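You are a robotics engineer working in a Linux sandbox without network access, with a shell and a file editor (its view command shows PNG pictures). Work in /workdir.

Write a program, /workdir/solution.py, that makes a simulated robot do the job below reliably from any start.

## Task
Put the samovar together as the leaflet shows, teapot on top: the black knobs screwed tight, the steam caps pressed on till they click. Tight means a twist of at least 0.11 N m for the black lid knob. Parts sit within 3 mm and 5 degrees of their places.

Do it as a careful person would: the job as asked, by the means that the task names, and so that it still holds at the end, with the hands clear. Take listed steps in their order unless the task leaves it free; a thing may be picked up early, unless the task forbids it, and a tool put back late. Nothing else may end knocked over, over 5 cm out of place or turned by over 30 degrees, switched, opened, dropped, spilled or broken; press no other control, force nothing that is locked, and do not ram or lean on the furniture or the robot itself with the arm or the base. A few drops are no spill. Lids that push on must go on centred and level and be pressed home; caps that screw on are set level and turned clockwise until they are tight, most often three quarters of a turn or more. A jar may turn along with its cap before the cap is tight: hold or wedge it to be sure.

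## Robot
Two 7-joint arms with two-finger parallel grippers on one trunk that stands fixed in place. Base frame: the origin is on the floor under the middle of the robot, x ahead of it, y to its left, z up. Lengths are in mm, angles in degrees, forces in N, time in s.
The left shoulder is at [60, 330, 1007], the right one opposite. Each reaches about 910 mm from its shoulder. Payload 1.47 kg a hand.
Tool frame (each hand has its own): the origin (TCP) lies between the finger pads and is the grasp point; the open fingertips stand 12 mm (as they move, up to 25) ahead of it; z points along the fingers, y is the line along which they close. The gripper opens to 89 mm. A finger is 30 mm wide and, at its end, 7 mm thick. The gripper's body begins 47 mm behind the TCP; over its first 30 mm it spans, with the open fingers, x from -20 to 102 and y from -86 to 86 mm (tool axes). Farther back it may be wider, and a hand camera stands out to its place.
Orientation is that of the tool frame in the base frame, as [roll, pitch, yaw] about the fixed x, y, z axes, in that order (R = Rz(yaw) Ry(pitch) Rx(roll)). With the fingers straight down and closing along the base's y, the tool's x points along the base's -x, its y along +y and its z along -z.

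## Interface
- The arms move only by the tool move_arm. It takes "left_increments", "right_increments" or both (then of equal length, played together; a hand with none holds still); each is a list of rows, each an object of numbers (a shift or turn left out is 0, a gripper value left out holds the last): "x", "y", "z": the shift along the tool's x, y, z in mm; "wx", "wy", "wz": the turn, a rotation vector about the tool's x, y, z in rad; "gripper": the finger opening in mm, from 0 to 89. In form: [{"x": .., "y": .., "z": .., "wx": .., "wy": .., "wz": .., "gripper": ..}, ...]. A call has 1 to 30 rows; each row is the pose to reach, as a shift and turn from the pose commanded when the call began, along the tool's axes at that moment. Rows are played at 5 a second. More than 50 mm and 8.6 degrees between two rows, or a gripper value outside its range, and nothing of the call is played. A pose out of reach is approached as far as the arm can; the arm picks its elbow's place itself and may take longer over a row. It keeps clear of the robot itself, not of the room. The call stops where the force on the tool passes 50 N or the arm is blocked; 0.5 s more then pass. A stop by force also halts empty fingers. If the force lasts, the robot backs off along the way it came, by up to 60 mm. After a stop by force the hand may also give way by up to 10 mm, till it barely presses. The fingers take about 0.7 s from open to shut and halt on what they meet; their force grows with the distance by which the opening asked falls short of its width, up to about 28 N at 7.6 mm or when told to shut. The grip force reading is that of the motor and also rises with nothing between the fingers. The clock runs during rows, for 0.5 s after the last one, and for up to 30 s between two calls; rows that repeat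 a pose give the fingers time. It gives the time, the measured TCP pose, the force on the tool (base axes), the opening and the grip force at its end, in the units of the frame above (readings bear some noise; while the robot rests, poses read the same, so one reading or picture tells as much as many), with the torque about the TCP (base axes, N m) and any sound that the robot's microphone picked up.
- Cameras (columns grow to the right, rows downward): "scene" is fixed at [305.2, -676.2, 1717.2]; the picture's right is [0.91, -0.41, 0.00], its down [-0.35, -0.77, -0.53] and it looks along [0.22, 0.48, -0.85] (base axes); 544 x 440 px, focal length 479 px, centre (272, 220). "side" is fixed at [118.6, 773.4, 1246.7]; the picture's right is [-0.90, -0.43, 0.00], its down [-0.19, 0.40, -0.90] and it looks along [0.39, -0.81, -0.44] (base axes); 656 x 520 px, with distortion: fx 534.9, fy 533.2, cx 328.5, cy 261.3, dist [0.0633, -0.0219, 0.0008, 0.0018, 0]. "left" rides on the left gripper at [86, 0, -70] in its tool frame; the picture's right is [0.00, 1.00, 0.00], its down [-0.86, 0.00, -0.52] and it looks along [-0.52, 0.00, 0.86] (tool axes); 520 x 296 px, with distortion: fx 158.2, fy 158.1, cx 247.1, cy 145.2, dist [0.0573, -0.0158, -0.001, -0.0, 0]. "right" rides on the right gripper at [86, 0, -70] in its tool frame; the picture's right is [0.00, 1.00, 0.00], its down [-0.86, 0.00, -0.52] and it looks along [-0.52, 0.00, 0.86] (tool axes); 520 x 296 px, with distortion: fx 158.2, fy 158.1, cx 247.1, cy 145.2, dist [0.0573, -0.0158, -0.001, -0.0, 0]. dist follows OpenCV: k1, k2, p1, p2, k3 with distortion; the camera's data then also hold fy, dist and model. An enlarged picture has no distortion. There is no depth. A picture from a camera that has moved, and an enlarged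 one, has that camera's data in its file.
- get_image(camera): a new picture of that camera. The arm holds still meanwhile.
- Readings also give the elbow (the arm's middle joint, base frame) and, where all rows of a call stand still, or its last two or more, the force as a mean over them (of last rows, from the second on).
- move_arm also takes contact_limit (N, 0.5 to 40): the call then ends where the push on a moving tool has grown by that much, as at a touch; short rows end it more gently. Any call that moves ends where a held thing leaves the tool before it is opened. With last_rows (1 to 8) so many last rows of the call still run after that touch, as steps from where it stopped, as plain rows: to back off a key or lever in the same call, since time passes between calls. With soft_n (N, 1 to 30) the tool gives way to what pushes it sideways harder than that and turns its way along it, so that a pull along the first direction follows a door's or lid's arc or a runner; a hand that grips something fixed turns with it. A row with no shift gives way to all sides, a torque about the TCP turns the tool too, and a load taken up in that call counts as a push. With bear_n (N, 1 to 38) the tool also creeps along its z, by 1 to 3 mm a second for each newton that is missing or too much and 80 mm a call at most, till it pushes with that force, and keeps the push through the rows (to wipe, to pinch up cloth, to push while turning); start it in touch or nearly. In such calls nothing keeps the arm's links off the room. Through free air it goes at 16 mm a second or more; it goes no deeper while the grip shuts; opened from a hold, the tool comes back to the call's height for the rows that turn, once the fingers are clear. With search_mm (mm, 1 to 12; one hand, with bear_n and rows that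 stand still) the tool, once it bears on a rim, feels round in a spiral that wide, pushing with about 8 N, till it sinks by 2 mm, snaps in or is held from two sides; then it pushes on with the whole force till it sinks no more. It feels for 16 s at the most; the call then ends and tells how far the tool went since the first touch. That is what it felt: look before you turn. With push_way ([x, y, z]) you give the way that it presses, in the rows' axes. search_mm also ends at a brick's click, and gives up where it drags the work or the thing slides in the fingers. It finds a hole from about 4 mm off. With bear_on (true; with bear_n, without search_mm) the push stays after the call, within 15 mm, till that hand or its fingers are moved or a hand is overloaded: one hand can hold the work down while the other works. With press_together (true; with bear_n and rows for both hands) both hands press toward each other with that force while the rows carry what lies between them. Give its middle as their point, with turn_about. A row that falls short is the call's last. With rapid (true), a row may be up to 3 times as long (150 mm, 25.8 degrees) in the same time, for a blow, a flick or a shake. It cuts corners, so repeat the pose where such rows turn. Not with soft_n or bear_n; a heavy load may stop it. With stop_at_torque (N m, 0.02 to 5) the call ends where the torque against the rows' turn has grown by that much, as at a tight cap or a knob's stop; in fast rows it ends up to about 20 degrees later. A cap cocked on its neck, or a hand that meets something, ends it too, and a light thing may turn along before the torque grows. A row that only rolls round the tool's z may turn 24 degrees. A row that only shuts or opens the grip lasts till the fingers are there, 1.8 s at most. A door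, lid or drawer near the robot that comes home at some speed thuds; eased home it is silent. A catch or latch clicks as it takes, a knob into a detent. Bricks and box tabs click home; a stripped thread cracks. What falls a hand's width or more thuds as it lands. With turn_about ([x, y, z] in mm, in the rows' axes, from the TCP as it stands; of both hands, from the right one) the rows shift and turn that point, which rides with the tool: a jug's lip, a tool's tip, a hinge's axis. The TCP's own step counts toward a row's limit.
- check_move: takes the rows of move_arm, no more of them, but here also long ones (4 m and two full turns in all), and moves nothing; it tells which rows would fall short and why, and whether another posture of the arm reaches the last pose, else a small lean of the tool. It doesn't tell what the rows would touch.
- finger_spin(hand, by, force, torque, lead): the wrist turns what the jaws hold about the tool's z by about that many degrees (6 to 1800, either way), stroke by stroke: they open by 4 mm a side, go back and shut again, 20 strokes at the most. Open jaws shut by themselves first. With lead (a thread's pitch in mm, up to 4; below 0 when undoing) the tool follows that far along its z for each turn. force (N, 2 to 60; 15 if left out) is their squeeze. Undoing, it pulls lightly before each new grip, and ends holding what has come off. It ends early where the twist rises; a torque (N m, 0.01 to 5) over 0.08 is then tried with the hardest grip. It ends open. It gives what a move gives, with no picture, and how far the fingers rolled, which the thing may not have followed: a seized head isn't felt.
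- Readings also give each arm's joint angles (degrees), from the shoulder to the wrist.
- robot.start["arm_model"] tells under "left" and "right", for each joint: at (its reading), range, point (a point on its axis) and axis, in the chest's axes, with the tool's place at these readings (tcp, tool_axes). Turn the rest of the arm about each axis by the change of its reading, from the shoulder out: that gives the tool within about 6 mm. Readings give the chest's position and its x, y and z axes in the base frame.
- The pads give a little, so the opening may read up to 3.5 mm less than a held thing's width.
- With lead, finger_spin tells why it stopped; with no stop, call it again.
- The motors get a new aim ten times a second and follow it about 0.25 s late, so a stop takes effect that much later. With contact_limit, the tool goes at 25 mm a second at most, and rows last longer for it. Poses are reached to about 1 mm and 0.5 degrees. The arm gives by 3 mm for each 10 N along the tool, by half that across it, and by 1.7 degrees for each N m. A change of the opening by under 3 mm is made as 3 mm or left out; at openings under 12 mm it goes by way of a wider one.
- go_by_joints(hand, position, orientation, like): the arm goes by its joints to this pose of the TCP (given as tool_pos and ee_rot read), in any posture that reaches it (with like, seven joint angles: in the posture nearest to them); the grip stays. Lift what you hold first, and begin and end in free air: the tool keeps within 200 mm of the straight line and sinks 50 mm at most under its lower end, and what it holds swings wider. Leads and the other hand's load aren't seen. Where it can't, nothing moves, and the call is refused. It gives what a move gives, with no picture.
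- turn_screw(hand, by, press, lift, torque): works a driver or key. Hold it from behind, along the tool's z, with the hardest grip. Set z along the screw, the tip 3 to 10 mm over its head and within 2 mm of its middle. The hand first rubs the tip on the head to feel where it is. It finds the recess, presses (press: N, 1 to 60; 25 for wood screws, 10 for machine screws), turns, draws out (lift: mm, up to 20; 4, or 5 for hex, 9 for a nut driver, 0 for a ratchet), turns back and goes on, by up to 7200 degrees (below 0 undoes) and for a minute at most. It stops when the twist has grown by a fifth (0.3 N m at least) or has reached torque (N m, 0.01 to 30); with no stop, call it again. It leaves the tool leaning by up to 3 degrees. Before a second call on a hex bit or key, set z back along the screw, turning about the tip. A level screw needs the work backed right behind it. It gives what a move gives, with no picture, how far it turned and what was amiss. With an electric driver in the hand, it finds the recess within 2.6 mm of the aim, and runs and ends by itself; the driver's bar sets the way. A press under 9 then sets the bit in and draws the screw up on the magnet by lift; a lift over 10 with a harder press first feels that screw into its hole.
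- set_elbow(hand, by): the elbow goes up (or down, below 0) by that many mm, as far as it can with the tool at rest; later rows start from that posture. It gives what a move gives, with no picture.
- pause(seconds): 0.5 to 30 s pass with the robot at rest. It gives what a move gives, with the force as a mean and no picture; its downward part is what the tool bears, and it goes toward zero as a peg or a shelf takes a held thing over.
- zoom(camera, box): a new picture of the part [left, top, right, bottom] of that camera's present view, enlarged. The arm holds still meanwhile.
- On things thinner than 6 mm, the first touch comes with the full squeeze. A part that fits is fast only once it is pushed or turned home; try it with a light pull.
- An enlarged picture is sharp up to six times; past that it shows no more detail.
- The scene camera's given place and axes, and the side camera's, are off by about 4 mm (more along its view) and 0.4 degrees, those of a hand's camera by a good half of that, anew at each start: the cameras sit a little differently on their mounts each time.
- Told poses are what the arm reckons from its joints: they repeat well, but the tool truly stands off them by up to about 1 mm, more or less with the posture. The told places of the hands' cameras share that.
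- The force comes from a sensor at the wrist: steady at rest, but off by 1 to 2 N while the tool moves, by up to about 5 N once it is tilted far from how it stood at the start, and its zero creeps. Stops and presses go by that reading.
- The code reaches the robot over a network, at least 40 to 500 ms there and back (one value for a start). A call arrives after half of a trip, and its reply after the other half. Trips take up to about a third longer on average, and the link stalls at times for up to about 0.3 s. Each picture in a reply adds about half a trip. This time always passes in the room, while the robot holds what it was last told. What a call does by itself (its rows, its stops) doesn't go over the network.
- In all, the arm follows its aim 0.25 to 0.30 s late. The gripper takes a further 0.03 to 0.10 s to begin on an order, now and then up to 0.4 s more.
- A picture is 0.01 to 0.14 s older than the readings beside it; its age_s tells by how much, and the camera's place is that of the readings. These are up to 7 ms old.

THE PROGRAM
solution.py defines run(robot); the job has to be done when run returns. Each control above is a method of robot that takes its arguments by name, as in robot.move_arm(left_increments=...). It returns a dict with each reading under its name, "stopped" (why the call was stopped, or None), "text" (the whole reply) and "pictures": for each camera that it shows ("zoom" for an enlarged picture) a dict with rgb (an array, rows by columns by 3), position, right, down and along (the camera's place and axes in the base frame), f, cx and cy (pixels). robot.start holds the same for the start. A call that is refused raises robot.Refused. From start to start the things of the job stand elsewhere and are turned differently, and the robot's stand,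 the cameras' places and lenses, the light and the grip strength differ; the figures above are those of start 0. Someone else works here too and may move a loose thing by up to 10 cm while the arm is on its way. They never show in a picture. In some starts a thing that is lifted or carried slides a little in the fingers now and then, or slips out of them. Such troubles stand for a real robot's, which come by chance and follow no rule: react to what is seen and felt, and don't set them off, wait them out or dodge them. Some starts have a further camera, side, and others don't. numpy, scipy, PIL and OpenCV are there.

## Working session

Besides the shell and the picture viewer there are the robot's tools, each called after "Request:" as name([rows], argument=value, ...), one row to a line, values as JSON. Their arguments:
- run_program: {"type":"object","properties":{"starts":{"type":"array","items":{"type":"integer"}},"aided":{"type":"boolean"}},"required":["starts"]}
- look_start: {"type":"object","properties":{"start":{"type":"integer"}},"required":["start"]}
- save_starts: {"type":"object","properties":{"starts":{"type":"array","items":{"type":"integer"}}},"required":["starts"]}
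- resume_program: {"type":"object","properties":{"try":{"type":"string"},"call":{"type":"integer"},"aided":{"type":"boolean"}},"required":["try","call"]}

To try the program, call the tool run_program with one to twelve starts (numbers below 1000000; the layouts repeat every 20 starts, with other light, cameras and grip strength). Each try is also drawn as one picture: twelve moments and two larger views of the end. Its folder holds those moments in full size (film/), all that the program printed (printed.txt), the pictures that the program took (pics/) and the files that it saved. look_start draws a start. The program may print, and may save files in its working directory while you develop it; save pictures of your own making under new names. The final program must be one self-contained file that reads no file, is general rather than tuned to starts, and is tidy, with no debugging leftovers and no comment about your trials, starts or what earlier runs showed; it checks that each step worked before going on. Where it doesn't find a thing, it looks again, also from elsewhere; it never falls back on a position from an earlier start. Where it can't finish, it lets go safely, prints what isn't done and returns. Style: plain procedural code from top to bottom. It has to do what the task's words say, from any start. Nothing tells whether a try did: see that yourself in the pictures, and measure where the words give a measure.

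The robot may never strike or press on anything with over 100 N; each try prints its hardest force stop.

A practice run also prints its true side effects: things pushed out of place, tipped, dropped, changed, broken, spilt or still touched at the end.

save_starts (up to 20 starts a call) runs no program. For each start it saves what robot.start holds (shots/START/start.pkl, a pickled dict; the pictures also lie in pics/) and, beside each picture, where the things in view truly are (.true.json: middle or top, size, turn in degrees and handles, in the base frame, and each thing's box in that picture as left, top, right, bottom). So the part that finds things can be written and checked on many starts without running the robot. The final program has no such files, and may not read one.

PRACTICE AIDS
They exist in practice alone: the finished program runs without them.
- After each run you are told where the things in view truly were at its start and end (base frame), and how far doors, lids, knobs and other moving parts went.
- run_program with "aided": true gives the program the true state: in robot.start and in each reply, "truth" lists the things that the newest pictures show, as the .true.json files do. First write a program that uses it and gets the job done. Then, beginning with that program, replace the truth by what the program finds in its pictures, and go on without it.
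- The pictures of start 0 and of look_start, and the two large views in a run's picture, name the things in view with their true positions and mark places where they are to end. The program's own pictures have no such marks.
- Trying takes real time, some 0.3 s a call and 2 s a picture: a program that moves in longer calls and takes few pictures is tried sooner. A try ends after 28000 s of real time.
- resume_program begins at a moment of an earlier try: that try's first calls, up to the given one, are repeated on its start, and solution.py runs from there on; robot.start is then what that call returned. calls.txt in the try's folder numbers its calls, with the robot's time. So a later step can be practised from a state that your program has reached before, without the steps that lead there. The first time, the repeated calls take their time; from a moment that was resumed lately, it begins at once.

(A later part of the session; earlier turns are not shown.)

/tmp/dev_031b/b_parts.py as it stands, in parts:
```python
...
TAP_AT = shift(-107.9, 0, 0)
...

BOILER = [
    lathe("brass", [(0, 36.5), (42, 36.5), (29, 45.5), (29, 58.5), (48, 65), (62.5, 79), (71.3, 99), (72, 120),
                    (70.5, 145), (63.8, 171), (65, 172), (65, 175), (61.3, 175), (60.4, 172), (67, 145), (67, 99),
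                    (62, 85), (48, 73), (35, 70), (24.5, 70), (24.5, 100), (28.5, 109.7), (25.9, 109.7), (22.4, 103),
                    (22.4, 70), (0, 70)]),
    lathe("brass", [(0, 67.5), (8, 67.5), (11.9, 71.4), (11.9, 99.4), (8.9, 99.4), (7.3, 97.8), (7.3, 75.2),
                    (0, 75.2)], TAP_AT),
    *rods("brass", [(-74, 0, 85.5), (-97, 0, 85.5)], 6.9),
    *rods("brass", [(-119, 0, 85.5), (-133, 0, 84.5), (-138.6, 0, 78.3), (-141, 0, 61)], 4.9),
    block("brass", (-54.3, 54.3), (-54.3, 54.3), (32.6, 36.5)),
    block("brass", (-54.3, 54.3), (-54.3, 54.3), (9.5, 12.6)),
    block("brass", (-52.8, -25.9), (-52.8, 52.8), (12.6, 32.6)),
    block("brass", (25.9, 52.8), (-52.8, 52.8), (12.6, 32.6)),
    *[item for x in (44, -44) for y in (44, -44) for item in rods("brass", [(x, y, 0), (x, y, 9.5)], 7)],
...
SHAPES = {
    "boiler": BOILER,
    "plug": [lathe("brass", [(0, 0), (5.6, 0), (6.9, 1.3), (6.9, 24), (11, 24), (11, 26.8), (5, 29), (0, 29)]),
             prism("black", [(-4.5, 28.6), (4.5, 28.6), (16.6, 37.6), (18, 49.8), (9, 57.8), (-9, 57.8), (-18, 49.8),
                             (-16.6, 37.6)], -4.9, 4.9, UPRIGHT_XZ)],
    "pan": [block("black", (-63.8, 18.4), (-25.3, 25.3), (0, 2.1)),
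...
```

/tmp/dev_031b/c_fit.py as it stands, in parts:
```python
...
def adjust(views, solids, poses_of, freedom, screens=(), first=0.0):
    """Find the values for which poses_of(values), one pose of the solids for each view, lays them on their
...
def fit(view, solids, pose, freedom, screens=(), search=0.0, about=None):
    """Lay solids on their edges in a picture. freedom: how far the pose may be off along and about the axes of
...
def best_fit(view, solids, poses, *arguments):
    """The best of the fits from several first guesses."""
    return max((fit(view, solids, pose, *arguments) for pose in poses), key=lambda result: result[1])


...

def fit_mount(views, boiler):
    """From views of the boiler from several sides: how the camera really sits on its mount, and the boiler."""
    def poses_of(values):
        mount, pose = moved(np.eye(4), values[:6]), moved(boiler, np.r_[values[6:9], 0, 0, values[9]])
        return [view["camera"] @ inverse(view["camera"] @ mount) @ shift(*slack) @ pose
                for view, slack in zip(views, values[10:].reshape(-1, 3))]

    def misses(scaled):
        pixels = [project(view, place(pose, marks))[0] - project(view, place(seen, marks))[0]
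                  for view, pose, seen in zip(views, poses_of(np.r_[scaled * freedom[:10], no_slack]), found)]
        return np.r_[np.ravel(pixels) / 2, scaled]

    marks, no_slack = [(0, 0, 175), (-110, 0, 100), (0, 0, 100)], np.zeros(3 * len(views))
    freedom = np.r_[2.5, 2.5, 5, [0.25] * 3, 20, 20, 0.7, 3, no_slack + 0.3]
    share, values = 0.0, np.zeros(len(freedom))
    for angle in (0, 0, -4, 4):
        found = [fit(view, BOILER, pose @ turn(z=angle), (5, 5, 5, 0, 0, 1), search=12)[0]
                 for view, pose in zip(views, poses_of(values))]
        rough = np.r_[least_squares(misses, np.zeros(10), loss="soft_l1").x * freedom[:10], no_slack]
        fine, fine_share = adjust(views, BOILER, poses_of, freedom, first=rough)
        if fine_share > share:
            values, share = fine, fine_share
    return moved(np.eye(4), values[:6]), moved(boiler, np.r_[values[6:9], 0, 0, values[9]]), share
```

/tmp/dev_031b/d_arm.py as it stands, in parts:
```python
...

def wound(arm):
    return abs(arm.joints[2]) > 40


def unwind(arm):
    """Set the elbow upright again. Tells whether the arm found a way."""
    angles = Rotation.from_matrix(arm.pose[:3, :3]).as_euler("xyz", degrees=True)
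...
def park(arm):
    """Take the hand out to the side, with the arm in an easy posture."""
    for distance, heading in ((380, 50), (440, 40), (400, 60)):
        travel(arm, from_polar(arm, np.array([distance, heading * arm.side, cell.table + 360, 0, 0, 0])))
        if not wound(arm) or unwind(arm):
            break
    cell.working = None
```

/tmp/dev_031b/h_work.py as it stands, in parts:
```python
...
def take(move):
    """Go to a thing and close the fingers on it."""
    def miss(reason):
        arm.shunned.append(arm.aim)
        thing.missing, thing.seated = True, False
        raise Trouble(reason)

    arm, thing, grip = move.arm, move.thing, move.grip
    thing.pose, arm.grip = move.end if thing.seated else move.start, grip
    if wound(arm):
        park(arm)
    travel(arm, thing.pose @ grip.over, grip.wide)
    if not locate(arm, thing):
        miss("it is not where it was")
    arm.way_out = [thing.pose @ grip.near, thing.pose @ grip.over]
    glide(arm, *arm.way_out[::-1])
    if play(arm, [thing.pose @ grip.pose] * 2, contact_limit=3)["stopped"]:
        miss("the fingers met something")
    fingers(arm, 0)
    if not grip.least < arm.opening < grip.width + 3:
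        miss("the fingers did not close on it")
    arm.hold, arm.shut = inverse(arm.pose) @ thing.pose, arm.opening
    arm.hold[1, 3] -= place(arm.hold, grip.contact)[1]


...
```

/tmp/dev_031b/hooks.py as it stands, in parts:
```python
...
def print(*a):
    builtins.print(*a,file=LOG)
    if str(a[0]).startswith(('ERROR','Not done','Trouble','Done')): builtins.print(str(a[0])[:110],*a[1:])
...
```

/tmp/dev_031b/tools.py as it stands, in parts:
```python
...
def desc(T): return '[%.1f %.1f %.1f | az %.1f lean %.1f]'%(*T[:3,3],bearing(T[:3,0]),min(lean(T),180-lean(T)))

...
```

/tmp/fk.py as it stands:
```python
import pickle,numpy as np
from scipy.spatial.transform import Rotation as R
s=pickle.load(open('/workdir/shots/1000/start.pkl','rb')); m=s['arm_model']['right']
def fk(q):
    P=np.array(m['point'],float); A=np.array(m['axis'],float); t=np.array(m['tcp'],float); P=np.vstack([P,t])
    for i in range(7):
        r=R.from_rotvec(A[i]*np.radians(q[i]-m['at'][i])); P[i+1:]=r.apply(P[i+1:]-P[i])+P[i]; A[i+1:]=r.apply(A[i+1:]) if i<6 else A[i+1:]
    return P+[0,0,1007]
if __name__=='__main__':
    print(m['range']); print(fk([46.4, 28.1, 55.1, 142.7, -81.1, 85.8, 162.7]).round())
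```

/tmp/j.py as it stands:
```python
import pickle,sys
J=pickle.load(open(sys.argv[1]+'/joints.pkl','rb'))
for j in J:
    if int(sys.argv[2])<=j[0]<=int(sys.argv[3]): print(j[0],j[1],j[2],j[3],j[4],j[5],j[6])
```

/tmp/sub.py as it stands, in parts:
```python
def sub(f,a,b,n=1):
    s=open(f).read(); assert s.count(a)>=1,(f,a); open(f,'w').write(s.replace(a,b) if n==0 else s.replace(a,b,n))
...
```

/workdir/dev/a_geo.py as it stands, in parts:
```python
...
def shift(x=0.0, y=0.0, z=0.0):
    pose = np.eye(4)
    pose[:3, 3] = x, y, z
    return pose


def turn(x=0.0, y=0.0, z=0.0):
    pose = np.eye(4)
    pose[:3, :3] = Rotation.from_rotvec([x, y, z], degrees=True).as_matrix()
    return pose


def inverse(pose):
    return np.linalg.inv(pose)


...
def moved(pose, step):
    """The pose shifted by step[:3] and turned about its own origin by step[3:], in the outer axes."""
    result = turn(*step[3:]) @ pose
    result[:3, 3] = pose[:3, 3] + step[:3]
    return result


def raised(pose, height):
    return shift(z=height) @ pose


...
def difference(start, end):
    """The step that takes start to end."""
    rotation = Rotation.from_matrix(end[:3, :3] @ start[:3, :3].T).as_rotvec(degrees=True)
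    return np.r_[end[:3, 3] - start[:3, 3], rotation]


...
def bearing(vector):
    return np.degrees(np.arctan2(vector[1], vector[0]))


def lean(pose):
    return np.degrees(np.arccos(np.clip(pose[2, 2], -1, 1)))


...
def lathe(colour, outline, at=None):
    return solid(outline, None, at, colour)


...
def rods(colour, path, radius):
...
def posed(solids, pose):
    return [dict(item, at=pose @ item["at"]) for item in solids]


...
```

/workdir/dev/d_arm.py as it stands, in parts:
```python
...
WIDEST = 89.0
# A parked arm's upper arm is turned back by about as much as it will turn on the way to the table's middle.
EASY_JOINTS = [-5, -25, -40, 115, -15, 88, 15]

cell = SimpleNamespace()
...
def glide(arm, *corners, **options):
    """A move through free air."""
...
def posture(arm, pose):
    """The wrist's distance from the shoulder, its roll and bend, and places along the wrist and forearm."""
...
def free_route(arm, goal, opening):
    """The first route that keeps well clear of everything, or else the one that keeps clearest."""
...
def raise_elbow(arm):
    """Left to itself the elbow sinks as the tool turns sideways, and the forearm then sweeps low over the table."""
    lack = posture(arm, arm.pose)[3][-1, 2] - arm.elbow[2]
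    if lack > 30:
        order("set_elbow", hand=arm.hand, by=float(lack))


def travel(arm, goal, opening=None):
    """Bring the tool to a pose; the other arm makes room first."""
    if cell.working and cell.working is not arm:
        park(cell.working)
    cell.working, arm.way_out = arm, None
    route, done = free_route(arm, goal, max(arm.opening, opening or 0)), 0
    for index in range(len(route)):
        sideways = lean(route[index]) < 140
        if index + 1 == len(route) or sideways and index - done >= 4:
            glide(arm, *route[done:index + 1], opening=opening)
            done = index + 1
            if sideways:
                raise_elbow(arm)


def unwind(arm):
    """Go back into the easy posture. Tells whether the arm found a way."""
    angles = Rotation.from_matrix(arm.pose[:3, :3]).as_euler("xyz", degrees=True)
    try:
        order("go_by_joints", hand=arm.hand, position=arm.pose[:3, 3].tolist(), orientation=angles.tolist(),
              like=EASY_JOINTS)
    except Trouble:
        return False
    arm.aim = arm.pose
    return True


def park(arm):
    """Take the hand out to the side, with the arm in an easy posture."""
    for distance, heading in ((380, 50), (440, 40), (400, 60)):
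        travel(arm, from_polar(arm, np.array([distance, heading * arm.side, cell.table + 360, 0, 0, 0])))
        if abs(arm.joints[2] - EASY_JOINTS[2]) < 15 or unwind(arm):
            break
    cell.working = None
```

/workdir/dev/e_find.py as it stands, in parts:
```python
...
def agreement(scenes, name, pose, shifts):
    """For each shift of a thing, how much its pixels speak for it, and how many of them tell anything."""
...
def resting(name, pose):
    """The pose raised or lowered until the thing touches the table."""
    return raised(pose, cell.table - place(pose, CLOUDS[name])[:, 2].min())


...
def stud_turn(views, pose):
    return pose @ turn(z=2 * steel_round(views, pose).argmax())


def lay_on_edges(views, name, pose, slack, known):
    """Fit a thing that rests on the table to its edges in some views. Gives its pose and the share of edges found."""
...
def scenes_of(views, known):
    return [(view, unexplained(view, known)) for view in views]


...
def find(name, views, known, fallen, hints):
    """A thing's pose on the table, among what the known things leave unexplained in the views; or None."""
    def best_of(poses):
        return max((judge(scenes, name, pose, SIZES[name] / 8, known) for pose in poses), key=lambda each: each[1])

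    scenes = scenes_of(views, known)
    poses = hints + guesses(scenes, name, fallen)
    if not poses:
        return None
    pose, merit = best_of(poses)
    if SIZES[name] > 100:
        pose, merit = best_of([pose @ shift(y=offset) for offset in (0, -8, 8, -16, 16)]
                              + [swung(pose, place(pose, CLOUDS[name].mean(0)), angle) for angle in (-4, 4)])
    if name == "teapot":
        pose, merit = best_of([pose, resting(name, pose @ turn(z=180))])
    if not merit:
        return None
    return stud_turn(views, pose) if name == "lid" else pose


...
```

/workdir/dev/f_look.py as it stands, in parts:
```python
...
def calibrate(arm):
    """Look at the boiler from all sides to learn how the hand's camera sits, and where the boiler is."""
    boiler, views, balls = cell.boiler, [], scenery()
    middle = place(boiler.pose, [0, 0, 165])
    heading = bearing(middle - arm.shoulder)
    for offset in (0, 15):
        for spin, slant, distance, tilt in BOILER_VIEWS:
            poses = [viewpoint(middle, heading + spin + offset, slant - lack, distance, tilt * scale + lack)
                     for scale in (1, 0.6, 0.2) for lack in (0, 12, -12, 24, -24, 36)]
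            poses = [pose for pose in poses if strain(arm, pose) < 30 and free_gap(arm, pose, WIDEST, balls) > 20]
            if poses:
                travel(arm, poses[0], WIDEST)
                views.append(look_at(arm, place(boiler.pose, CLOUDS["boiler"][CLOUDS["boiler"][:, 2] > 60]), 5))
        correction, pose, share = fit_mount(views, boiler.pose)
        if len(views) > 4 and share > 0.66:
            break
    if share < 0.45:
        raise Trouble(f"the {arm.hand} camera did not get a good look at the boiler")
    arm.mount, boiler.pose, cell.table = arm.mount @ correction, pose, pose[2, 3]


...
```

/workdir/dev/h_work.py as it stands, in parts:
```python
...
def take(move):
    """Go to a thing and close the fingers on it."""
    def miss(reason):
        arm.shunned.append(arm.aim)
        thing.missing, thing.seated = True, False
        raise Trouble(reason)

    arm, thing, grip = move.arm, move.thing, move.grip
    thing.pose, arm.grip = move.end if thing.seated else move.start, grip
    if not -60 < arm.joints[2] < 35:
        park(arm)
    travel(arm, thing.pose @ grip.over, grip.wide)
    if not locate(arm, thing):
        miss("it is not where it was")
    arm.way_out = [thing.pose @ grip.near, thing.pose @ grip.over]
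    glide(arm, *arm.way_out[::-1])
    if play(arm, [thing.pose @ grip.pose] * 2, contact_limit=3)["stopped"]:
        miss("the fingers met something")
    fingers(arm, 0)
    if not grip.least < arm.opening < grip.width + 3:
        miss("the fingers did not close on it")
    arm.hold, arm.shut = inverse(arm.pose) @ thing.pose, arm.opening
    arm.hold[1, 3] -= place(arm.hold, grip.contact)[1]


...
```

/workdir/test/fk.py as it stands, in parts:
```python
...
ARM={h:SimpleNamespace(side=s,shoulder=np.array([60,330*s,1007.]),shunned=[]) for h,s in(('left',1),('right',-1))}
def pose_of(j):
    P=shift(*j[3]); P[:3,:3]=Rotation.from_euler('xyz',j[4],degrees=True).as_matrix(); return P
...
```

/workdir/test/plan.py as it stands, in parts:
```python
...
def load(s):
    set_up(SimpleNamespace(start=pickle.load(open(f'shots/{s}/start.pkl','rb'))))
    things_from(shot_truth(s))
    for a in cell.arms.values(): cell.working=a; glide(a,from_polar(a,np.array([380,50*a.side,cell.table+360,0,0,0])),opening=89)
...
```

```bash
cd /workdir && python - <<'E'
import pickle,glob,numpy as np
for d in sorted(glob.glob('runs/02[5-9]*')+glob.glob('runs/03*')):
    try: J=pickle.load(open(d+'/joints.pkl','rb'))
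    except Exception: continue
    for hand in ('left','right'):
        A=[j for j in J if j[2]==hand]
        if not A: continue
        Q=np.array([j[5] for j in A])
        if abs(Q[:,0]).max()>125 or abs(Q[:,2]).max()>150:
            k=abs(Q[:,0]).argmax(); print(d[5:],hand,A[k][0],A[k][3],Q[k].round())
E
python /tmp/j.py runs/039_start144 0 700 | grep left | awk 'NR<400' | python -c "
import sys,re
L=sys.stdin.read().splitlines()
import ast
for i,l in enumerate(L):
    q=ast.literal_eval(re.findall(r'\[[^\]]*\]',l)[2])
    if q[0]>100: print('\n'.join(x[:150] for x in L[max(i-8,0):i+3])); break
"
```

```text
025_start76 right 37 [304.0, -620.4, 1100.8] [-154.   40.  128.  112.  -30.   95.   30.]
025_start79 left 340 [305.0, 621.6, 1099.2] [-142.   50.  126.  111.  -39.  101.   38.]
025_start79 right 135 [304.0, -621.2, 1100.6] [-156.   38.  129.  112.  -29.   94.   28.]
026_start76 right 532 [305.1, -620.8, 1099.7] [-157.   37.  129.  112.  -28.   93.   27.]
026_start77 left 666 [304.0, 621.7, 1100.6] [-99. -25.  38. 113.  15.  87. -15.]
026_start78 left 244 [548.8, 109.4, 983.6] [ 127.  -34. -103.  107.    2.   59.   17.]
026_start78 right 832 [620.6, -536.5, 854.9] [-169.  -35.  130.  112.   87.   63. -121.]
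026_start79 left 365 [304.1, 621.4, 1099.5] [-119.   74.  133.  107.  -56.  123.   55.]
026_start79 right 135 [305.2, -620.8, 1100.0] [-156.   38.  129.  112.  -28.   93.   27.]
027_start80 left 492 [304.8, 620.8, 1101.7] [-154.   39.  128.  112.  -29.   94.   29.]
027_start80 right 583 [304.7, -620.7, 1101.7] [-152.   41.  128.  112.  -31.   96.   30.]
027_start81 right 86 [304.3, -621.3, 1099.7] [-149.   44.  127.  111.  -34.   97.   33.]
027_start82 left 55 [372.6, 198.2, 951.2] [ 151.   19. -126.  130.    3.   77.   40.]
027_start82 right 38 [304.2, -621.0, 1100.8] [-157.   38.  129.  112.  -28.   93.   27.]
027_start83 right 34 [540.5, -67.2, 1005.5] [-136.  -41.  140.   58.   34.  111. -160.]
027_start84 left 288 [303.8, 621.7, 1099.9] [-119.  -35.   49.  113.   26.   91.  -25.]
027_start85 right 38 [302.7, -622.2, 1099.3] [-148.   44.  127.  111.  -34.   98.   33.]
027_start86 right 149 [303.5, -620.5, 1100.0] [-155.   39.  129.  112.  -29.   94.   28.]
027_start87 right 38 [304.7, -621.1, 1100.5] [-155.   38.  128.  112.  -29.   94.   28.]
027_start88 left 158 [304.6, 621.7, 1099.6] [-156.   37.  129.  112.  -28.   93.   27.]
027_start88 right 37 [304.1, -620.4, 1099.4] [-148.   44.  127.  112.  -34.   98.   33.]
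027_start89 left 395 [303.6, 621.2, 1100.3] [-156.   38.  129.  112.  -29.   93.   28.]
027_start89 right 108 [595.8, -335.6, 817.6] [-166.  -57.  129.   92.   84.  110. -149.]
027_start90 right 34 [541.9, -66.4, 1005.0] [-137.  -41.  141.   58.   33.  111. -159.]
027_start91 left 416 [304.6, 621.7, 1100.7] [-157.   37.  129.  112.  -28.   93.   27.]
027_start91 right 39 [304.7, -621.0, 1101.3] [-134.  -46.   53.  111.   36.   99.  -35.]
029_start104 left 677 [303.4, 621.4, 1099.9] [-155.   39.  129.  112.  -29.   94.   28.]
029_start109 left 509 [711.3, -61.4, 794.2] [ 176.  -74. -133.   63.   14.   41.  -93.]
029_start109 right 142 [563.6, -368.5, 865.0] [-175.  -27.  147.  113.   66.   80. -122.]
029_start92 right 37 [304.9, -620.9, 1100.4] [-156.   38.  129.  112.  -29.   94.   28.]
029_start93 right 38 [304.2, -621.2, 1099.8] [-156.   38.  129.  112.  -28.   93.   28.]
029_start94 left 664 [304.4, 621.3, 1101.9] [-155.   38.  129.  112.  -29.   94.   28.]
029_start94 right 37 [304.2, -621.1, 1100.9] [-154.   40.  128.  112.  -30.   95.   29.]
029_start96 right 37 [304.7, -621.2, 1102.0] [-154.   39.  128.  111.  -30.   95.   29.]
029_start97 right 37 [304.3, -621.5, 1099.7] [-157.   38.  129.  112.  -28.   93.   27.]
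029_start98 right 85 [304.8, -621.1, 1100.1] [-156.   38.  129.  112.  -29.   93.   27.]
031_start112 right 37 [303.6, -621.0, 1100.7] [-156.   38.  129.  112.  -29.   94.   28.]
031_start114 left 87 [303.1, 620.8, 1099.6] [-155.   39.  129.  112.  -30.   94.   29.]
031_start114 right 461 [632.8, -492.9, 1079.6] [-136.  -35.   96.   87.   41.   75.  -24.]
031_start115 right 698 [290.5, -605.6, 1098.9] [-147.   51.  130.  114.  -37.  102.   38.]
031_start116 right 595 [304.4, -621.5, 1100.0] [-156.   37.  129.  112.  -28.   94.   27.]
031_start118 right 86 [304.7, -620.1, 1101.8] [-156.   38.  129.  112.  -29.   94.   28.]
031_start119 right 37 [303.9, -621.6, 1102.4] [-149.   43.  127.  111.  -33.   97.   32.]
031_start120 left 482 [304.6, 620.8, 1101.7] [-153.   41.  128.  112.  -31.   95.   30.]
031_start120 right 607 [304.6, -621.4, 1100.3] [-157.   38.  129.  112.  -28.   93.   27.]
031_start121 left 398 [304.4, 620.6, 1099.5] [-153.   40.  128.  112.  -31.   95.   29.]
031_start121 right 38 [304.5, -621.6, 1098.7] [-146.   47.  126.  111.  -36.   99.   35.]
031_start122 left 439 [303.0, 620.8, 1101.7] [-155.   39.  129.  112.  -30.   94.   28.]
031_start122 right 101 [314.2, -610.8, 1087.7] [-157.   38.  129.  115.  -27.   91.   22.]
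031_start123 right 35 [540.7, -69.6, 1005.2] [-136.  -41.  141.   58.   33.  112. -159.]
039_start117 right 37 [305.1, -622.8, 1098.4] [-156.   38.  128.  112.  -29.   93.   28.]
039_start135 left 86 [290.9, 605.7, 1098.7] [-154.   45.  131.  115.  -33.   97.   33.]
039_start135 right 102 [301.4, -620.5, 1099.5] [-142.   52.  127.  111.  -40.  102.   39.]
039_start136 right 523 [304.6, -620.8, 1099.4] [-157.   38.  129.  112.  -28.   93.   28.]
039_start137 right 37 [303.2, -620.8, 1100.9] [-156.   39.  129.  112.  -29.   94.   28.]
039_start138 right 85 [304.1, -621.5, 1099.7] [-156.   38.  129.  112.  -29.   94.   28.]
039_start139 right 568 [302.7, -620.6, 1099.3] [-155.   39.  129.  112.  -30.   94.   29.]
039_start140 left 445 [303.8, 619.9, 1100.9] [-156.   38.  129.  112.  -29.   94.   28.]
039_start141 right 38 [304.5, -621.9, 1100.3] [-146.   46.  127.  111.  -36.   99.   35.]
039_start142 left 453 [304.9, 621.1, 1100.6] [-155.   39.  129.  112.  -29.   94.   28.]
039_start143 right 35 [304.9, -621.4, 1101.4] [-156.   38.  129.  112.  -29.   93.   28.]
039_start144 left 53 [404.2, 276.5, 905.0] [ 140.   16. -128.  137.    3.   64.  -44.]
039_start144 right 84 [303.9, -619.5, 1102.2] [-155.   39.  129.  112.  -29.   94.   28.]
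37 move_arm left [507.9, 326.4, 1059.7] [-165.0, 11.2, -86.9] [41.6, -19.6, -30.2, 122.6, -26.8, 64.7, -66.9] [35.9, 386.8, 1297.8]
38 move_arm left [479.1, 80.3, 1034.5] [179.9, 29.9, -171.2] [58.5, -13.3, -18.3, 126.9, -35.0, 50.4, -112.1] [63.9, 355.0, 1304.1]
40 move_arm left [558.5, 108.0, 999.6] [-179.9, -29.9, -126.3] [39.2, 26.3, -35.7, 83.4, 40.1, 92.7, -126.5] [209.9, 247.1, 1250.9]
42 move_arm left [551.9, 64.3, 1057.1] [179.9, 20.0, -76.3] [60.0, 40.3, -48.7, 55.5, 12.3, 105.9, -57.7] [202.1, 163.2, 1208.1]
44 move_arm left [518.0, 103.9, 997.8] [-179.9, -34.9, -26.1] [79.6, -19.9, -53.4, 137.7, -38.5, 22.9, 28.4] [89.2, 406.9, 1293.0]
46 move_arm left [511.2, 78.9, 1120.8] [179.9, 0.1, 18.5] [80.5, 17.0, -63.6, 80.1, 15.4, 92.1, 37.1] [124.1, 231.1, 1279.9]
48 move_arm left [565.2, 142.0, 1040.1] [-180.0, 24.8, 68.9] [59.0, 26.2, -63.9, 87.1, 45.5, 93.1, 61.8] [177.9, 226.0, 1260.0]
50 move_arm left [555.0, 66.2, 1012.9] [180.0, -13.2, 113.7] [72.4, 46.3, -71.7, 69.9, 32.2, 98.5, 122.0] [174.9, 131.8, 1198.0]
52 move_arm left [434.6, 233.4, 937.3] [-168.5, 8.8, -3.2] [129.9, 12.9, -114.0, 126.2, 2.2, 70.0, 9.2] [67.9, 265.1, 1297.0]
53 move_arm left [404.2, 276.5, 905.0] [179.9, 14.8, -52.1] [139.5, 16.2, -127.5, 136.9, 3.3, 64.4, -44.2] [48.1, 264.9, 1296.8]
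55 move_arm left [406.3, 296.2, 905.8] [179.9, 14.9, 37.6] [124.4, 16.4, -127.1, 136.0, 22.6, 68.8, 21.4] [65.0, 263.2, 1297.1]
```

```bash
cd /workdir && cat dev/load.py; cat > test/boiler.py <<'E'
exec(open('dev/load.py').read())
def revive(v): return dict(v,arm=SimpleNamespace(tint=v['tint'],hand=v['hand name']))
for run in sorted(sum((glob.glob('runs/'+p+'*') for p in sys.argv[1:]),[])):
    try: V=pickle.load(open(f'{run}/views.pkl','rb'))
    except Exception as e: continue
    M=[e for e in V if e[1]=='mount']; st=[e for e in V if e[1]=='stock'][0]
    views=[revive(v) for v in st[3]][:8]; cell.top=st[5]; cell.table=740.0
    known=[SimpleNamespace(name=n,pose=p) for n,p,*_ in st[4] if n=='leaflet' and p is not None]
    pose=M[-1][5]; out=[]
    sc=scenes_of(views,known)
    for f in (0,180):
        p,sh=lay_on_edges(views,'boiler',pose@turn(z=f),8,known); t,c=agreement(sc,'boiler',p,np.zeros((1,3)))
        out.append('sh %.3f col %.3f'%(sh,t[0]/(c[0]+15)))
    for f in (0,180):
        P=pose@turn(z=f)
        out.append('tap %.2f'%adjust(views,BOILER[1:6],lambda v:[moved(P,v)]*len(views),(2,2,1,0,0,1),posed(BOILER[:1],P))[1])
    for e in M[:2]:
        cv=[dict(revive(v),camera=v['camera']@e[4]) for v in e[3]]
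        for f in (0,180):
            P=e[5]@turn(z=f)
            out.append('near %.2f'%adjust(cv,BOILER[1:6],lambda v:[moved(P,v)]*len(cv),(1,1,1,0,0,1),posed(BOILER[:1],P))[1])
    print(run[5:],'az %.0f'%bearing(pose[:3,0]),' | '.join(out),flush=True)
E
OMP_NUM_THREADS=1 python test/boiler.py 041
```

```text
import glob as _g
for _f in sorted(_g.glob('/workdir/dev/[a-y]_*.py'))+['/workdir/dev/tools.py']:
    exec(compile(open(_f).read(),_f,'exec'),globals())
041_start139 az 0 sh 0.789 col 0.667 | sh 0.689 col 0.525 | tap 0.65 | tap 0.09 | near 0.71 | near 0.04 | near 0.83 | near 0.03
041_start141 az 0 sh 0.787 col 0.710 | sh 0.697 col 0.530 | tap 0.91 | tap 0.13 | near 0.88 | near 0.12 | near 0.84 | near 0.07
041_start146 az 0 sh 0.740 col 0.691 | sh 0.647 col 0.529 | tap 0.92 | tap 0.09 | near 0.82 | near 0.03 | near 0.84 | near 0.03
041_start147 az 0 sh 0.799 col 0.653 | sh 0.680 col 0.500 | tap 0.92 | tap 0.10 | near 0.86 | near 0.05 | near 0.85 | near 0.05
041_start148 az -0 sh 0.743 col 0.674 | sh 0.652 col 0.563 | tap 0.90 | tap 0.10 | near 0.84 | near 0.03 | near 0.84 | near 0.03
041_start149 az 0 sh 0.738 col 0.581 | sh 0.652 col 0.446 | tap 0.91 | tap 0.09 | near 0.84 | near 0.07 | near 0.85 | near 0.11
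041_start150 az 0 sh 0.736 col 0.690 | sh 0.631 col 0.618 | tap 0.90 | tap 0.13 | near 0.88 | near 0.17 | near 0.81 | near 0.17
041_start151 az -0 sh 0.790 col 0.696 | sh 0.684 col 0.552 | tap 0.92 | tap 0.09 | near 0.87 | near 0.04 | near 0.85 | near 0.05
041_start152 az -0 sh 0.763 col 0.664 | sh 0.664 col 0.506 | tap 0.91 | tap 0.06 | near 0.86 | near 0.05 | near 0.82 | near 0.02
041_start153 az 0 sh 0.694 col 0.563 | sh 0.589 col 0.469 | tap 0.82 | tap 0.07 | near 0.84 | near 0.04 | near 0.81 | near 0.06
041_start154 az 180 sh 0.594 col 0.605 | sh 0.658 col 0.676 | tap 0.15 | tap 0.90 | near 0.11 | near 0.87 | near 0.11 | near 0.77
041_start155 az 0 sh 0.765 col 0.682 | sh 0.665 col 0.516 | tap 0.91 | tap 0.13 | near 0.89 | near 0.05 | near 0.84 | near 0.03
```

View /workdir/runs/041_start154/fit003.jpg

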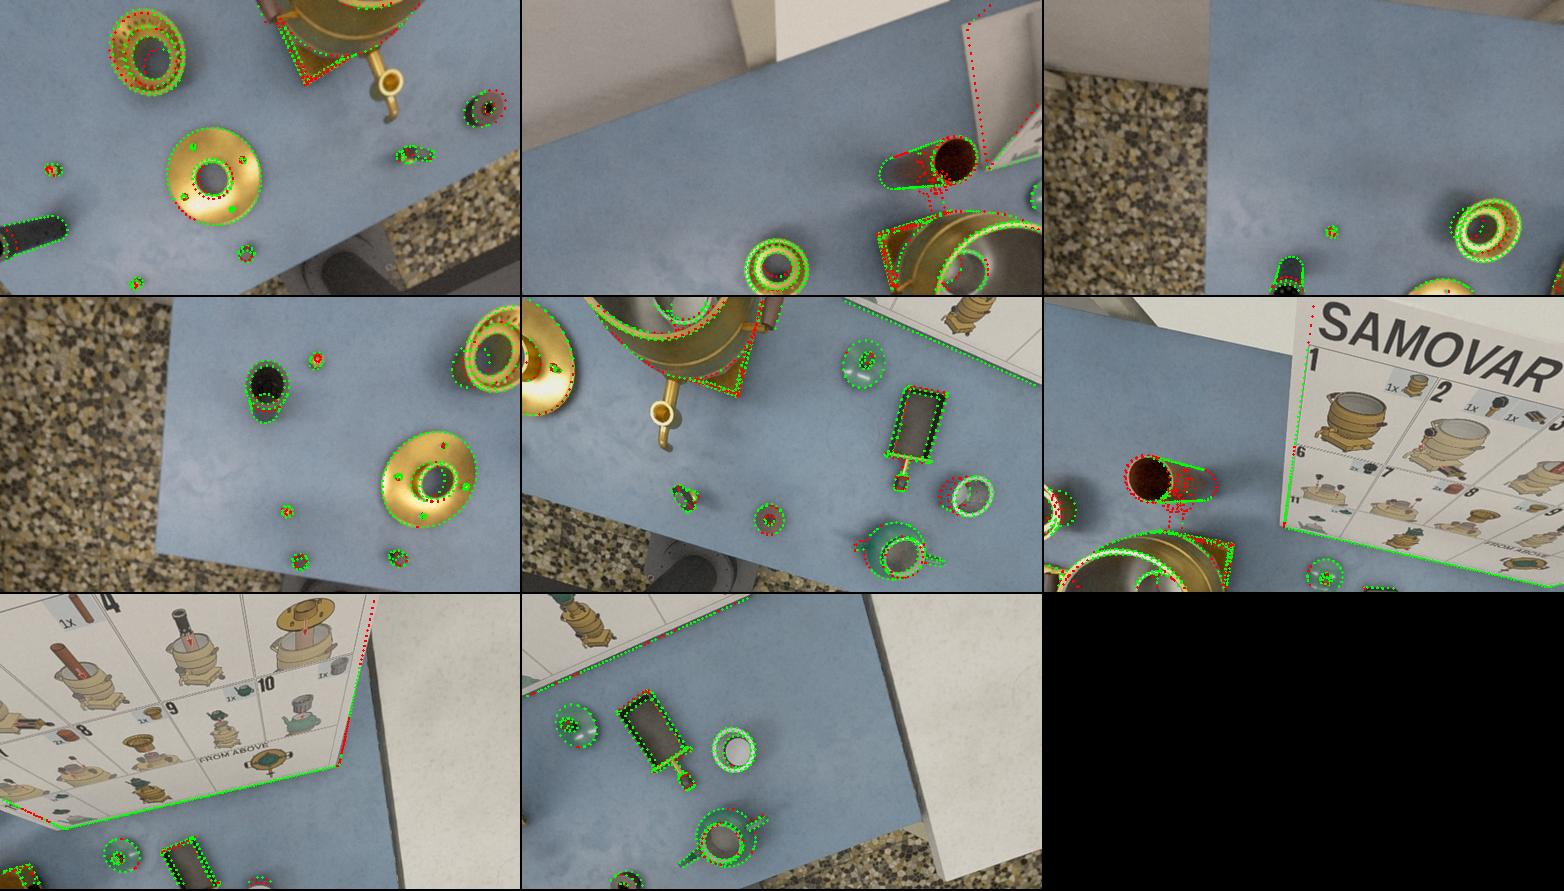

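```bash
cd /workdir && cp -r dev /tmp/dev_041 && python - <<'E'
exec(open('/tmp/sub.py').read())
sub('dev/c_fit.py','''def fit_mount(views, boiler):''','''def tap_turn(views, pose):
    """But for its tap the boiler is much the same from all four sides. Gives the pose with the tap on its edges."""
    poses = [pose @ turn(z=angle) for angle in (0, 90, 180, 270)]
    shares = [adjust(views, TAP, lambda values: [moved(each, values)] * len(views), (3, 3, 1, 0, 0, 2),
                     posed(BOILER[:1], each))[1] for each in poses]
    return poses[np.argmax(shares)] if max(shares) > 0.35 else pose


def fit_mount(views, boiler):''',1)
sub('dev/b_parts.py','''BOILER = [
    lathe("brass", [(0, 36.5)''','''TAP = [
    lathe("brass", [(0, 67.5), (8, 67.5), (11.9, 71.4), (11.9, 99.4), (8.9, 99.4), (7.3, 97.8), (7.3, 75.2),
                    (0, 75.2)], TAP_AT),
    *rods("brass", [(-74, 0, 85.5), (-97, 0, 85.5)], 6.9),
    *rods("brass", [(-119, 0, 85.5), (-133, 0, 84.5), (-138.6, 0, 78.3), (-141, 0, 61)], 4.9),
]
BOILER = [
    lathe("brass", [(0, 36.5)''',1)
sub('dev/b_parts.py','''                    (22.4, 70), (0, 70)]),
    lathe("brass", [(0, 67.5), (8, 67.5), (11.9, 71.4), (11.9, 99.4), (8.9, 99.4), (7.3, 97.8), (7.3, 75.2),
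                    (0, 75.2)], TAP_AT),
    *rods("brass", [(-74, 0, 85.5), (-97, 0, 85.5)], 6.9),
    *rods("brass", [(-119, 0, 85.5), (-133, 0, 84.5), (-138.6, 0, 78.3), (-141, 0, 61)], 4.9),
''','''                    (22.4, 70), (0, 70)]),
    *TAP,
''',1)
sub('dev/e_find.py','''    if name == "teapot":
        pose, merit = best_of([pose, resting(name, pose @ turn(z=180))])
    if not merit:
        return None
    return stud_turn(views, pose) if name == "lid" else pose
''','''    if name in ("teapot", "boiler"):
        pose, merit = best_of([pose, resting(name, pose @ turn(z=180))])
    if not merit:
        return None
    return stud_turn(views, pose) if name == "lid" else tap_turn(views, pose) if name == "boiler" else pose
''',1)
sub('dev/f_look.py','''    arm.mount, boiler.pose, cell.table = arm.mount @ correction, pose, pose[2, 3]
''','''    arm.mount, cell.table = arm.mount @ correction, pose[2, 3]
    boiler.pose = tap_turn([dict(view, camera=view["camera"] @ correction) for view in views], pose)
''',1)
E
cat > test/boiler.py <<'E'
exec(open('dev/load.py').read())
def revive(v): return dict(v,arm=SimpleNamespace(tint=v['tint'],hand=v['hand name']))
for run in sorted(sum((glob.glob('runs/'+p+'*') for p in sys.argv[1:]),[])):
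    try: V=pickle.load(open(f'{run}/views.pkl','rb'))
    except Exception as e: continue
    M=[e for e in V if e[1]=='mount']; st=[e for e in V if e[1]=='stock']
    if not M or not st: continue
    corr={e[3][0]['hand name']:e[4] for e in M}; st=st[0]
    views=[dict(revive(v),camera=v['camera']@inverse(corr[v['hand name']])) for v in st[3]][:8]; cell.top=st[5]; cell.table=740.0
    known=[SimpleNamespace(name=n,pose=p) for n,p,*_ in st[4] if n=='leaflet' and p is not None]
    pose=find('boiler',views,known,False,[])
    sh=[adjust(views, TAP, lambda values: [moved(each, values)] * len(views), (3, 3, 1, 0, 0, 2), posed(BOILER[:1], each))[1] for each in [pose@turn(z=a) for a in (0,90,180,270)]]
    print(run[5:],desc(pose),np.round(sh,2),flush=True)
E
(OMP_NUM_THREADS=1 python test/boiler.py 041 031 > /tmp/b1.txt &  OMP_NUM_THREADS=1 python test/boiler.py 039 029 > /tmp/b2.txt; wait); cat /tmp/b1.txt /tmp/b2.txt
```

```text
031_start112 [445.1 -9.6 740.0 | az 0.0 lean 0.0] [0.65 0.06 0.08 0.14]
031_start113 [594.4 39.6 740.0 | az -0.5 lean 0.0] [0.93 0.07 0.12 0.06]
031_start114 [597.6 -59.7 740.0 | az -0.4 lean 0.0] [0.66 0.05 0.14 0.06]
031_start115 [494.4 -59.9 740.0 | az -0.1 lean 0.0] [0.67 0.06 0.11 0.07]
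031_start116 [594.4 -58.4 740.0 | az 0.6 lean 0.0] [0.66 0.06 0.07 0.09]
031_start118 [545.4 90.8 740.0 | az 1.0 lean 0.0] [0.63 0.05 0.09 0.07]
031_start119 [543.8 37.9 740.0 | az 1.6 lean 0.0] [0.69 0.07 0.14 0.05]
031_start120 [644.0 -57.2 740.0 | az 0.3 lean 0.0] [0.9  0.08 0.08 0.07]
031_start121 [547.8 -62.4 740.0 | az -1.2 lean 0.0] [0.73 0.07 0.12 0.09]
031_start122 [496.4 38.2 740.0 | az -0.5 lean 0.0] [0.7  0.12 0.1  0.09]
031_start123 [493.3 -61.8 740.0 | az 0.3 lean 0.0] [0.87 0.07 0.09 0.13]
041_start139 [546.0 40.8 740.0 | az -0.1 lean 0.0] [0.89 0.14 0.08 0.09]
041_start141 [544.5 -59.3 740.0 | az 0.8 lean 0.0] [0.7  0.06 0.16 0.13]
041_start146 [542.8 41.5 740.0 | az 0.2 lean 0.0] [0.75 0.16 0.12 0.1 ]
041_start147 [443.2 -11.7 740.0 | az 0.4 lean 0.0] [0.61 0.11 0.12 0.13]
041_start148 [542.7 -9.9 740.0 | az -1.3 lean 0.0] [0.58 0.07 0.1  0.12]
041_start149 [597.1 -112.2 740.0 | az -0.7 lean 0.0] [0.67 0.08 0.07 0.1 ]
041_start150 [493.1 -59.3 740.0 | az -1.0 lean 0.0] [0.88 0.07 0.13 0.13]
041_start151 [443.6 -60.5 740.0 | az -0.6 lean 0.0] [0.69 0.06 0.1  0.07]
041_start152 [442.6 -13.4 740.0 | az 0.3 lean 0.0] [0.61 0.1  0.08 0.13]
041_start153 [595.7 38.6 740.0 | az -0.4 lean 0.0] [0.73 0.09 0.13 0.06]
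041_start154 [594.1 -64.8 740.0 | az 0.7 lean 0.0] [0.63 0.08 0.13 0.07]
041_start155 [495.0 -59.7 740.0 | az -0.8 lean 0.0] [0.9  0.08 0.12 0.07]
029_start104 [543.7 90.4 740.0 | az -2.5 lean 0.0] [0.6  0.09 0.12 0.08]
029_start105 [543.6 -9.1 740.0 | az -0.2 lean 0.0] [0.77 0.05 0.15 0.09]
029_start109 [593.4 -107.3 740.0 | az 2.6 lean 0.0] [0.37 0.08 0.06 0.05]
029_start111 [447.0 -57.2 740.0 | az 1.1 lean 0.0] [0.89 0.09 0.09 0.09]
029_start92 [444.3 -9.3 740.0 | az 0.0 lean 0.0] [0.92 0.11 0.12 0.13]
029_start93 [595.1 35.8 740.0 | az -2.7 lean 0.0] [0.62 0.06 0.07 0.09]
029_start94 [592.8 -58.5 740.0 | az -0.2 lean 0.0] [0.91 0.06 0.1  0.1 ]
029_start95 [496.7 -58.4 740.0 | az -1.1 lean 0.0] [0.63 0.06 0.08 0.09]
029_start96 [595.1 -56.5 740.0 | az 0.9 lean 0.0] [0.7  0.09 0.08 0.09]
029_start97 [446.3 38.1 740.0 | az -0.6 lean 0.0] [0.83 0.09 0.09 0.12]
029_start98 [543.9 91.7 740.0 | az 1.8 lean 0.0] [0.62 0.11 0.07 0.09]
029_start99 [544.3 41.0 740.0 | az 0.8 lean 0.0] [0.62 0.06 0.1  0.1 ]
039_start117 [444.3 39.2 740.0 | az -0.3 lean 0.0] [0.65 0.13 0.1  0.08]
039_start135 [498.1 -59.3 740.0 | az -0.7 lean 0.0] [0.62 0.08 0.09 0.1 ]
039_start136 [594.3 -59.6 740.0 | az 1.1 lean 0.0] [0.73 0.06 0.1  0.07]
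039_start137 [444.7 42.3 740.0 | az -0.5 lean 0.0] [0.64 0.15 0.06 0.07]
039_start138 [543.6 92.8 740.0 | az 0.2 lean 0.0] [0.7  0.07 0.09 0.09]
039_start139 [546.0 41.1 740.0 | az 0.0 lean 0.0] [0.86 0.08 0.09 0.08]
039_start140 [644.7 -60.6 740.0 | az 0.2 lean 0.0] [0.92 0.05 0.08 0.07]
039_start141 [545.3 -59.6 740.0 | az 0.9 lean 0.0] [0.67 0.06 0.15 0.09]
039_start142 [491.8 39.6 740.0 | az 0.1 lean 0.0] [0.72 0.14 0.09 0.1 ]
039_start143 [493.0 -59.7 740.0 | az -0.4 lean 0.0] [0.63 0.06 0.06 0.1 ]
039_start144 [546.5 89.3 740.0 | az 0.4 lean 0.0] [0.91 0.05 0.1  0.1 ]
039_start145 [546.3 -10.2 740.0 | az 0.7 lean 0.0] [0.84 0.07 0.14 0.18]
```

```bash
cd /workdir && python - <<'E'
import re,glob,collections,numpy as np
B=collections.defaultdict(list)
for f in sorted(glob.glob('runs/02[5-9]*/log.txt')+glob.glob('runs/0[34]*/log.txt')):
    for l in open(f):
        m=re.match(r'\s+fit(\d+) #(\d+) (sight|seen_pose|locate) ([a-z ]+) share ([\d.]+) d\[([^\]]*)\]',l)
        if m: B[m[3],m[4]].append((float(m[5]),f[5:-8],m[1]))
for k in sorted(B):
    v=sorted(B[k]); a=np.array([x[0] for x in v])
    print(k,len(a),np.percentile(a,[2,10,50]).round(2),[(x[0],x[1][:3]+x[1][9:],x[2]) for x in v if x[0]<0.5][:7] if k[0]!='locate' else '')
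E
```

```text
('locate', 'basket') 78 [0.81 0.85 0.93] 
('locate', 'cap') 156 [0.22 0.7  0.81] 
('locate', 'crown') 73 [0.8  0.89 0.91] 
('locate', 'knob') 151 [0.22 0.82 0.89] 
('locate', 'lid') 68 [0.87 0.89 0.92] 
('locate', 'pan') 130 [0.71 0.74 0.81] 
('locate', 'plug') 76 [0.41 0.65 0.74] 
('locate', 'strainer') 81 [0.3  0.55 0.86] 
('locate', 'teapot') 95 [0.11 0.32 0.81] 
('locate', 'teapot lid') 69 [0.71 0.79 0.85] 
('locate', 'tube') 79 [0.52 0.64 0.83] 
('seen_pose', 'basket') 63 [0.7  0.77 0.91] []
('seen_pose', 'cap') 120 [0.69 0.71 0.76] []
('seen_pose', 'crown') 60 [0.89 0.89 0.92] []
('seen_pose', 'knob') 125 [0.8  0.84 0.89] []
('seen_pose', 'lid') 62 [0.82 0.84 0.88] []
('seen_pose', 'pan') 141 [0.65 0.69 0.75] [(0.23, '039117', '23')]
('seen_pose', 'plug') 66 [0.65 0.72 0.77] [(0.19, '041154', '13')]
('seen_pose', 'strainer') 55 [0.92 0.93 0.95] []
('seen_pose', 'teapot') 56 [0.76 0.77 0.81] []
('seen_pose', 'teapot lid') 55 [0.76 0.78 0.86] []
('seen_pose', 'tube') 64 [0.64 0.71 0.89] []
('sight', 'basket') 61 [0.64 0.74 0.8 ] []
('sight', 'cap') 151 [0.55 0.59 0.72] []
('sight', 'crown') 63 [0.63 0.67 0.76] []
('sight', 'knob') 393 [0.56 0.63 0.77] [(0.34, '02576', '47'), (0.38, '039139', '66'), (0.4, '039139', '62'), (0.44, '039139', '70')]
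('sight', 'lid') 62 [0.56 0.59 0.65] []
('sight', 'pan') 174 [0.52 0.57 0.73] [(0.46, '02996', '16'), (0.47, '039117', '22')]
('sight', 'plug') 68 [0.41 0.63 0.72] [(0.33, '041154', '9'), (0.35, '041154', '10')]
('sight', 'strainer') 55 [0.61 0.64 0.69] []
('sight', 'teapot') 56 [0.77 0.8  0.88] []
('sight', 'teapot lid') 55 [0.61 0.67 0.73] []
('sight', 'tube') 61 [0.76 0.79 0.83] []
```

```bash
cd /workdir && cat > /tmp/lack.py <<'E'
src=open('test/fk.py').read().split("if __name__")[0]; exec(src)
rows=[]
for f in sorted(glob.glob('runs/039*/joints.pkl')+glob.glob('runs/041*/joints.pkl')):
    for j in pickle.load(open(f,'rb')):
        if j[1]!='move_arm': continue
        P=pose_of(j); rows.append((posture(ARM[j[2]],P)[3][-1,2]-j[6][2],180-lean(P),*j[5]))
A=np.array(rows)
for side,k0 in(('down',A[:,1]<40),('side',A[:,1]>=40)):
  for lo,hi in((0,10),(10,20),(20,35),(35,50),(50,70),(70,90),(90,180)):
    for l2,h2 in((0,10),(10,25),(25,120)):
        k=k0&(abs(A[:,4])>=lo)&(abs(A[:,4])<hi)&(abs(A[:,3])>=l2)&(abs(A[:,3])<h2)
        if k.sum()>3: print(side,'J3',lo,hi,'J2',l2,h2,k.sum(),np.percentile(A[k,0],[1,10,50,90,99]).round())
E
OMP_NUM_THREADS=1 python /tmp/lack.py
```

```text
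down J3 0 10 J2 0 10 496 [-1. -1. -0.  0.  1.]
down J3 0 10 J2 10 25 781 [-1. -0.  0.  1.  1.]
down J3 0 10 J2 25 120 532 [-1. -0.  0.  1.  5.]
down J3 10 20 J2 0 10 337 [-1. -0.  0.  1.  1.]
down J3 10 20 J2 10 25 660 [-0.  0.  1.  2.  3.]
down J3 10 20 J2 25 120 491 [ 0.  1.  2.  6. 14.]
down J3 20 35 J2 0 10 518 [-1. -0.  0.  1.  1.]
down J3 20 35 J2 10 25 962 [0. 1. 2. 5. 8.]
down J3 20 35 J2 25 120 870 [ 2.  4.  7. 12. 68.]
down J3 35 50 J2 0 10 214 [-0. -0.  1.  2.  2.]
down J3 35 50 J2 10 25 498 [ 1.  2.  6.  9. 12.]
down J3 35 50 J2 25 120 601 [  7.   9.  13.  30. 166.]
down J3 50 70 J2 0 10 66 [-1. -0.  1.  3.  4.]
down J3 50 70 J2 10 25 147 [ 3.  4. 11. 18. 20.]
down J3 50 70 J2 25 120 292 [ 12.  16.  31. 151. 243.]
down J3 70 90 J2 0 10 29 [-0. -0.  1.  3.  4.]
down J3 70 90 J2 10 25 51 [ 4.  5.  9. 20. 27.]
down J3 70 90 J2 25 120 328 [ 28.  51. 122. 220. 309.]
down J3 90 180 J2 0 10 7 [1. 2. 4. 4. 4.]
down J3 90 180 J2 10 25 163 [ 4.  6. 15. 23. 26.]
down J3 90 180 J2 25 120 548 [ 11.  28.  62. 102. 168.]
side J3 0 10 J2 0 10 18 [-7. -7. -4. -1. -0.]
side J3 0 10 J2 10 25 42 [-13. -12.  -9.  -4.  -3.]
side J3 0 10 J2 25 120 47 [-11. -10.  -8.  -7.  -7.]
side J3 10 20 J2 0 10 7 [-13.  -9.  -4.  -2.  -2.]
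side J3 10 20 J2 10 25 20 [-12. -12.  -4.  -3.   1.]
side J3 10 20 J2 25 120 47 [-13. -11.  -8.  -5.  -3.]
side J3 20 35 J2 0 10 11 [-11.  -7.  -2.  -0.  -0.]
side J3 20 35 J2 10 25 19 [-20. -19.  -5.  -1.  -1.]
side J3 20 35 J2 25 120 103 [-5. -4. -1. 10. 13.]
side J3 35 50 J2 0 10 5 [-6. -5. -2.  1.  2.]
side J3 35 50 J2 10 25 23 [-5. -3.  1.  4.  5.]
side J3 35 50 J2 25 120 115 [ 0.  7. 16. 25. 30.]
side J3 50 70 J2 0 10 4 [-5. -4. -4. -4. -4.]
side J3 50 70 J2 10 25 6 [-0.  0.  4.  9. 10.]
side J3 50 70 J2 25 120 42 [10. 19. 30. 40. 69.]
side J3 70 90 J2 25 120 4 [29. 32. 45. 60. 63.]
side J3 90 180 J2 25 120 18 [  7.   8.  13.  31. 172.]
```

```bash
cd /workdir && python - <<'E'
exec(open('/tmp/sub.py').read())
f='dev/d_arm.py'
sub(f,'''# A parked arm's upper arm is turned back by about as much as it will turn on the way to the table's middle.
EASY_JOINTS = [-5, -25, -40, 115, -15, 88, 15]
''','''EASY_JOINTS = [-40, -25, -10, 115, 0, 88, 0]
''',1)
sub(f,'''    """Left to itself the elbow sinks as the tool turns sideways, and the forearm then sweeps low over the table."""
    lack = posture(arm, arm.pose)[3][-1, 2] - arm.elbow[2]
    if lack > 30:
''','''    """Left to itself the elbow sinks to the side: the shoulder winds up and the forearm sweeps low over the table."""
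    lack = posture(arm, arm.pose)[3][-1, 2] - arm.elbow[2]
    if lack > (6 if abs(arm.joints[2]) < 90 else 60):
''',1)
sub(f,'''    route, done = free_route(arm, goal, max(arm.opening, opening or 0)), 0
    for index in range(len(route)):
        sideways = lean(route[index]) < 140
        if index + 1 == len(route) or sideways and index - done >= 4:
            glide(arm, *route[done:index + 1], opening=opening)
            done = index + 1
            if sideways:
                raise_elbow(arm)
''','''    route = free_route(arm, goal, max(arm.opening, opening or 0))
    for stage in np.array_split(route, (len(route) + 5) // 6):
        glide(arm, *stage, opening=opening)
        raise_elbow(arm)
''',1)
sub(f,'''def unwind(arm):
    """Go back''','''def wound(arm):
    return abs(arm.joints[2]) > 40


def unwind(arm):
    """Go back''',1)
sub(f,'if abs(arm.joints[2] - EASY_JOINTS[2]) < 15 or unwind(arm):','if not wound(arm) or unwind(arm):',1)
sub('dev/h_work.py','''    if not -60 < arm.joints[2] < 35:
''','''    if wound(arm):
''',1)
E
cat > /tmp/t139.py <<'E'
exec(open('dev/load.py').read())
V=pickle.load(open('runs/039_start139/views.pkl','rb'))
for e in V:
    if e[1]=='sight' and e[2] in('knob','cap') and e[0]>55:
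        v=e[3]; about=e[4]; body=posed(SHAPES['lid'][:1],shift(z=-15))
        out=[]
        for hs,s in (([0],5),([0,-5,5],5),([0,-5,5],9)):
            p,sh=best_fit(v,body,[raised(about,h) for h in hs],(2,2,1.5,0,0,0),v['hand'],s); out.append('%.2f %s'%(sh,difference(about,p)[:3].round(1)))
        print(e[0],' | '.join(out))
E
OMP_NUM_THREADS=1 python /tmp/t139.py
```

```text
59 0.50 [0.9 1.7 6.5] | 0.51 [0.9 1.5 6.7] | 0.51 [0.9 1.5 6.7]
62 0.33 [2.5 2.9 3.6] | 0.48 [ 1.6 -0.1  7.6] | 0.48 [ 1.6 -0.1  7.6]
66 0.29 [-1.5  2.7  1.8] | 0.53 [-0.1 -3.   6.7] | 0.53 [-0.1 -3.   6.7]
70 0.26 [-0.2 -3.8 -3.3] | 0.26 [-0.2 -3.8 -3.3] | 0.46 [ 1.7 -8.6  0.6]
75 0.63 [ 0.1 -3.  -0.5] | 0.65 [-0.  -3.  -0.7] | 0.65 [-0.  -3.  -0.7]
87 0.49 [-1.2 -1.7 -0.7] | 0.50 [-1.  -1.7 -0.9] | 0.50 [-1.  -1.7 -0.9]
```

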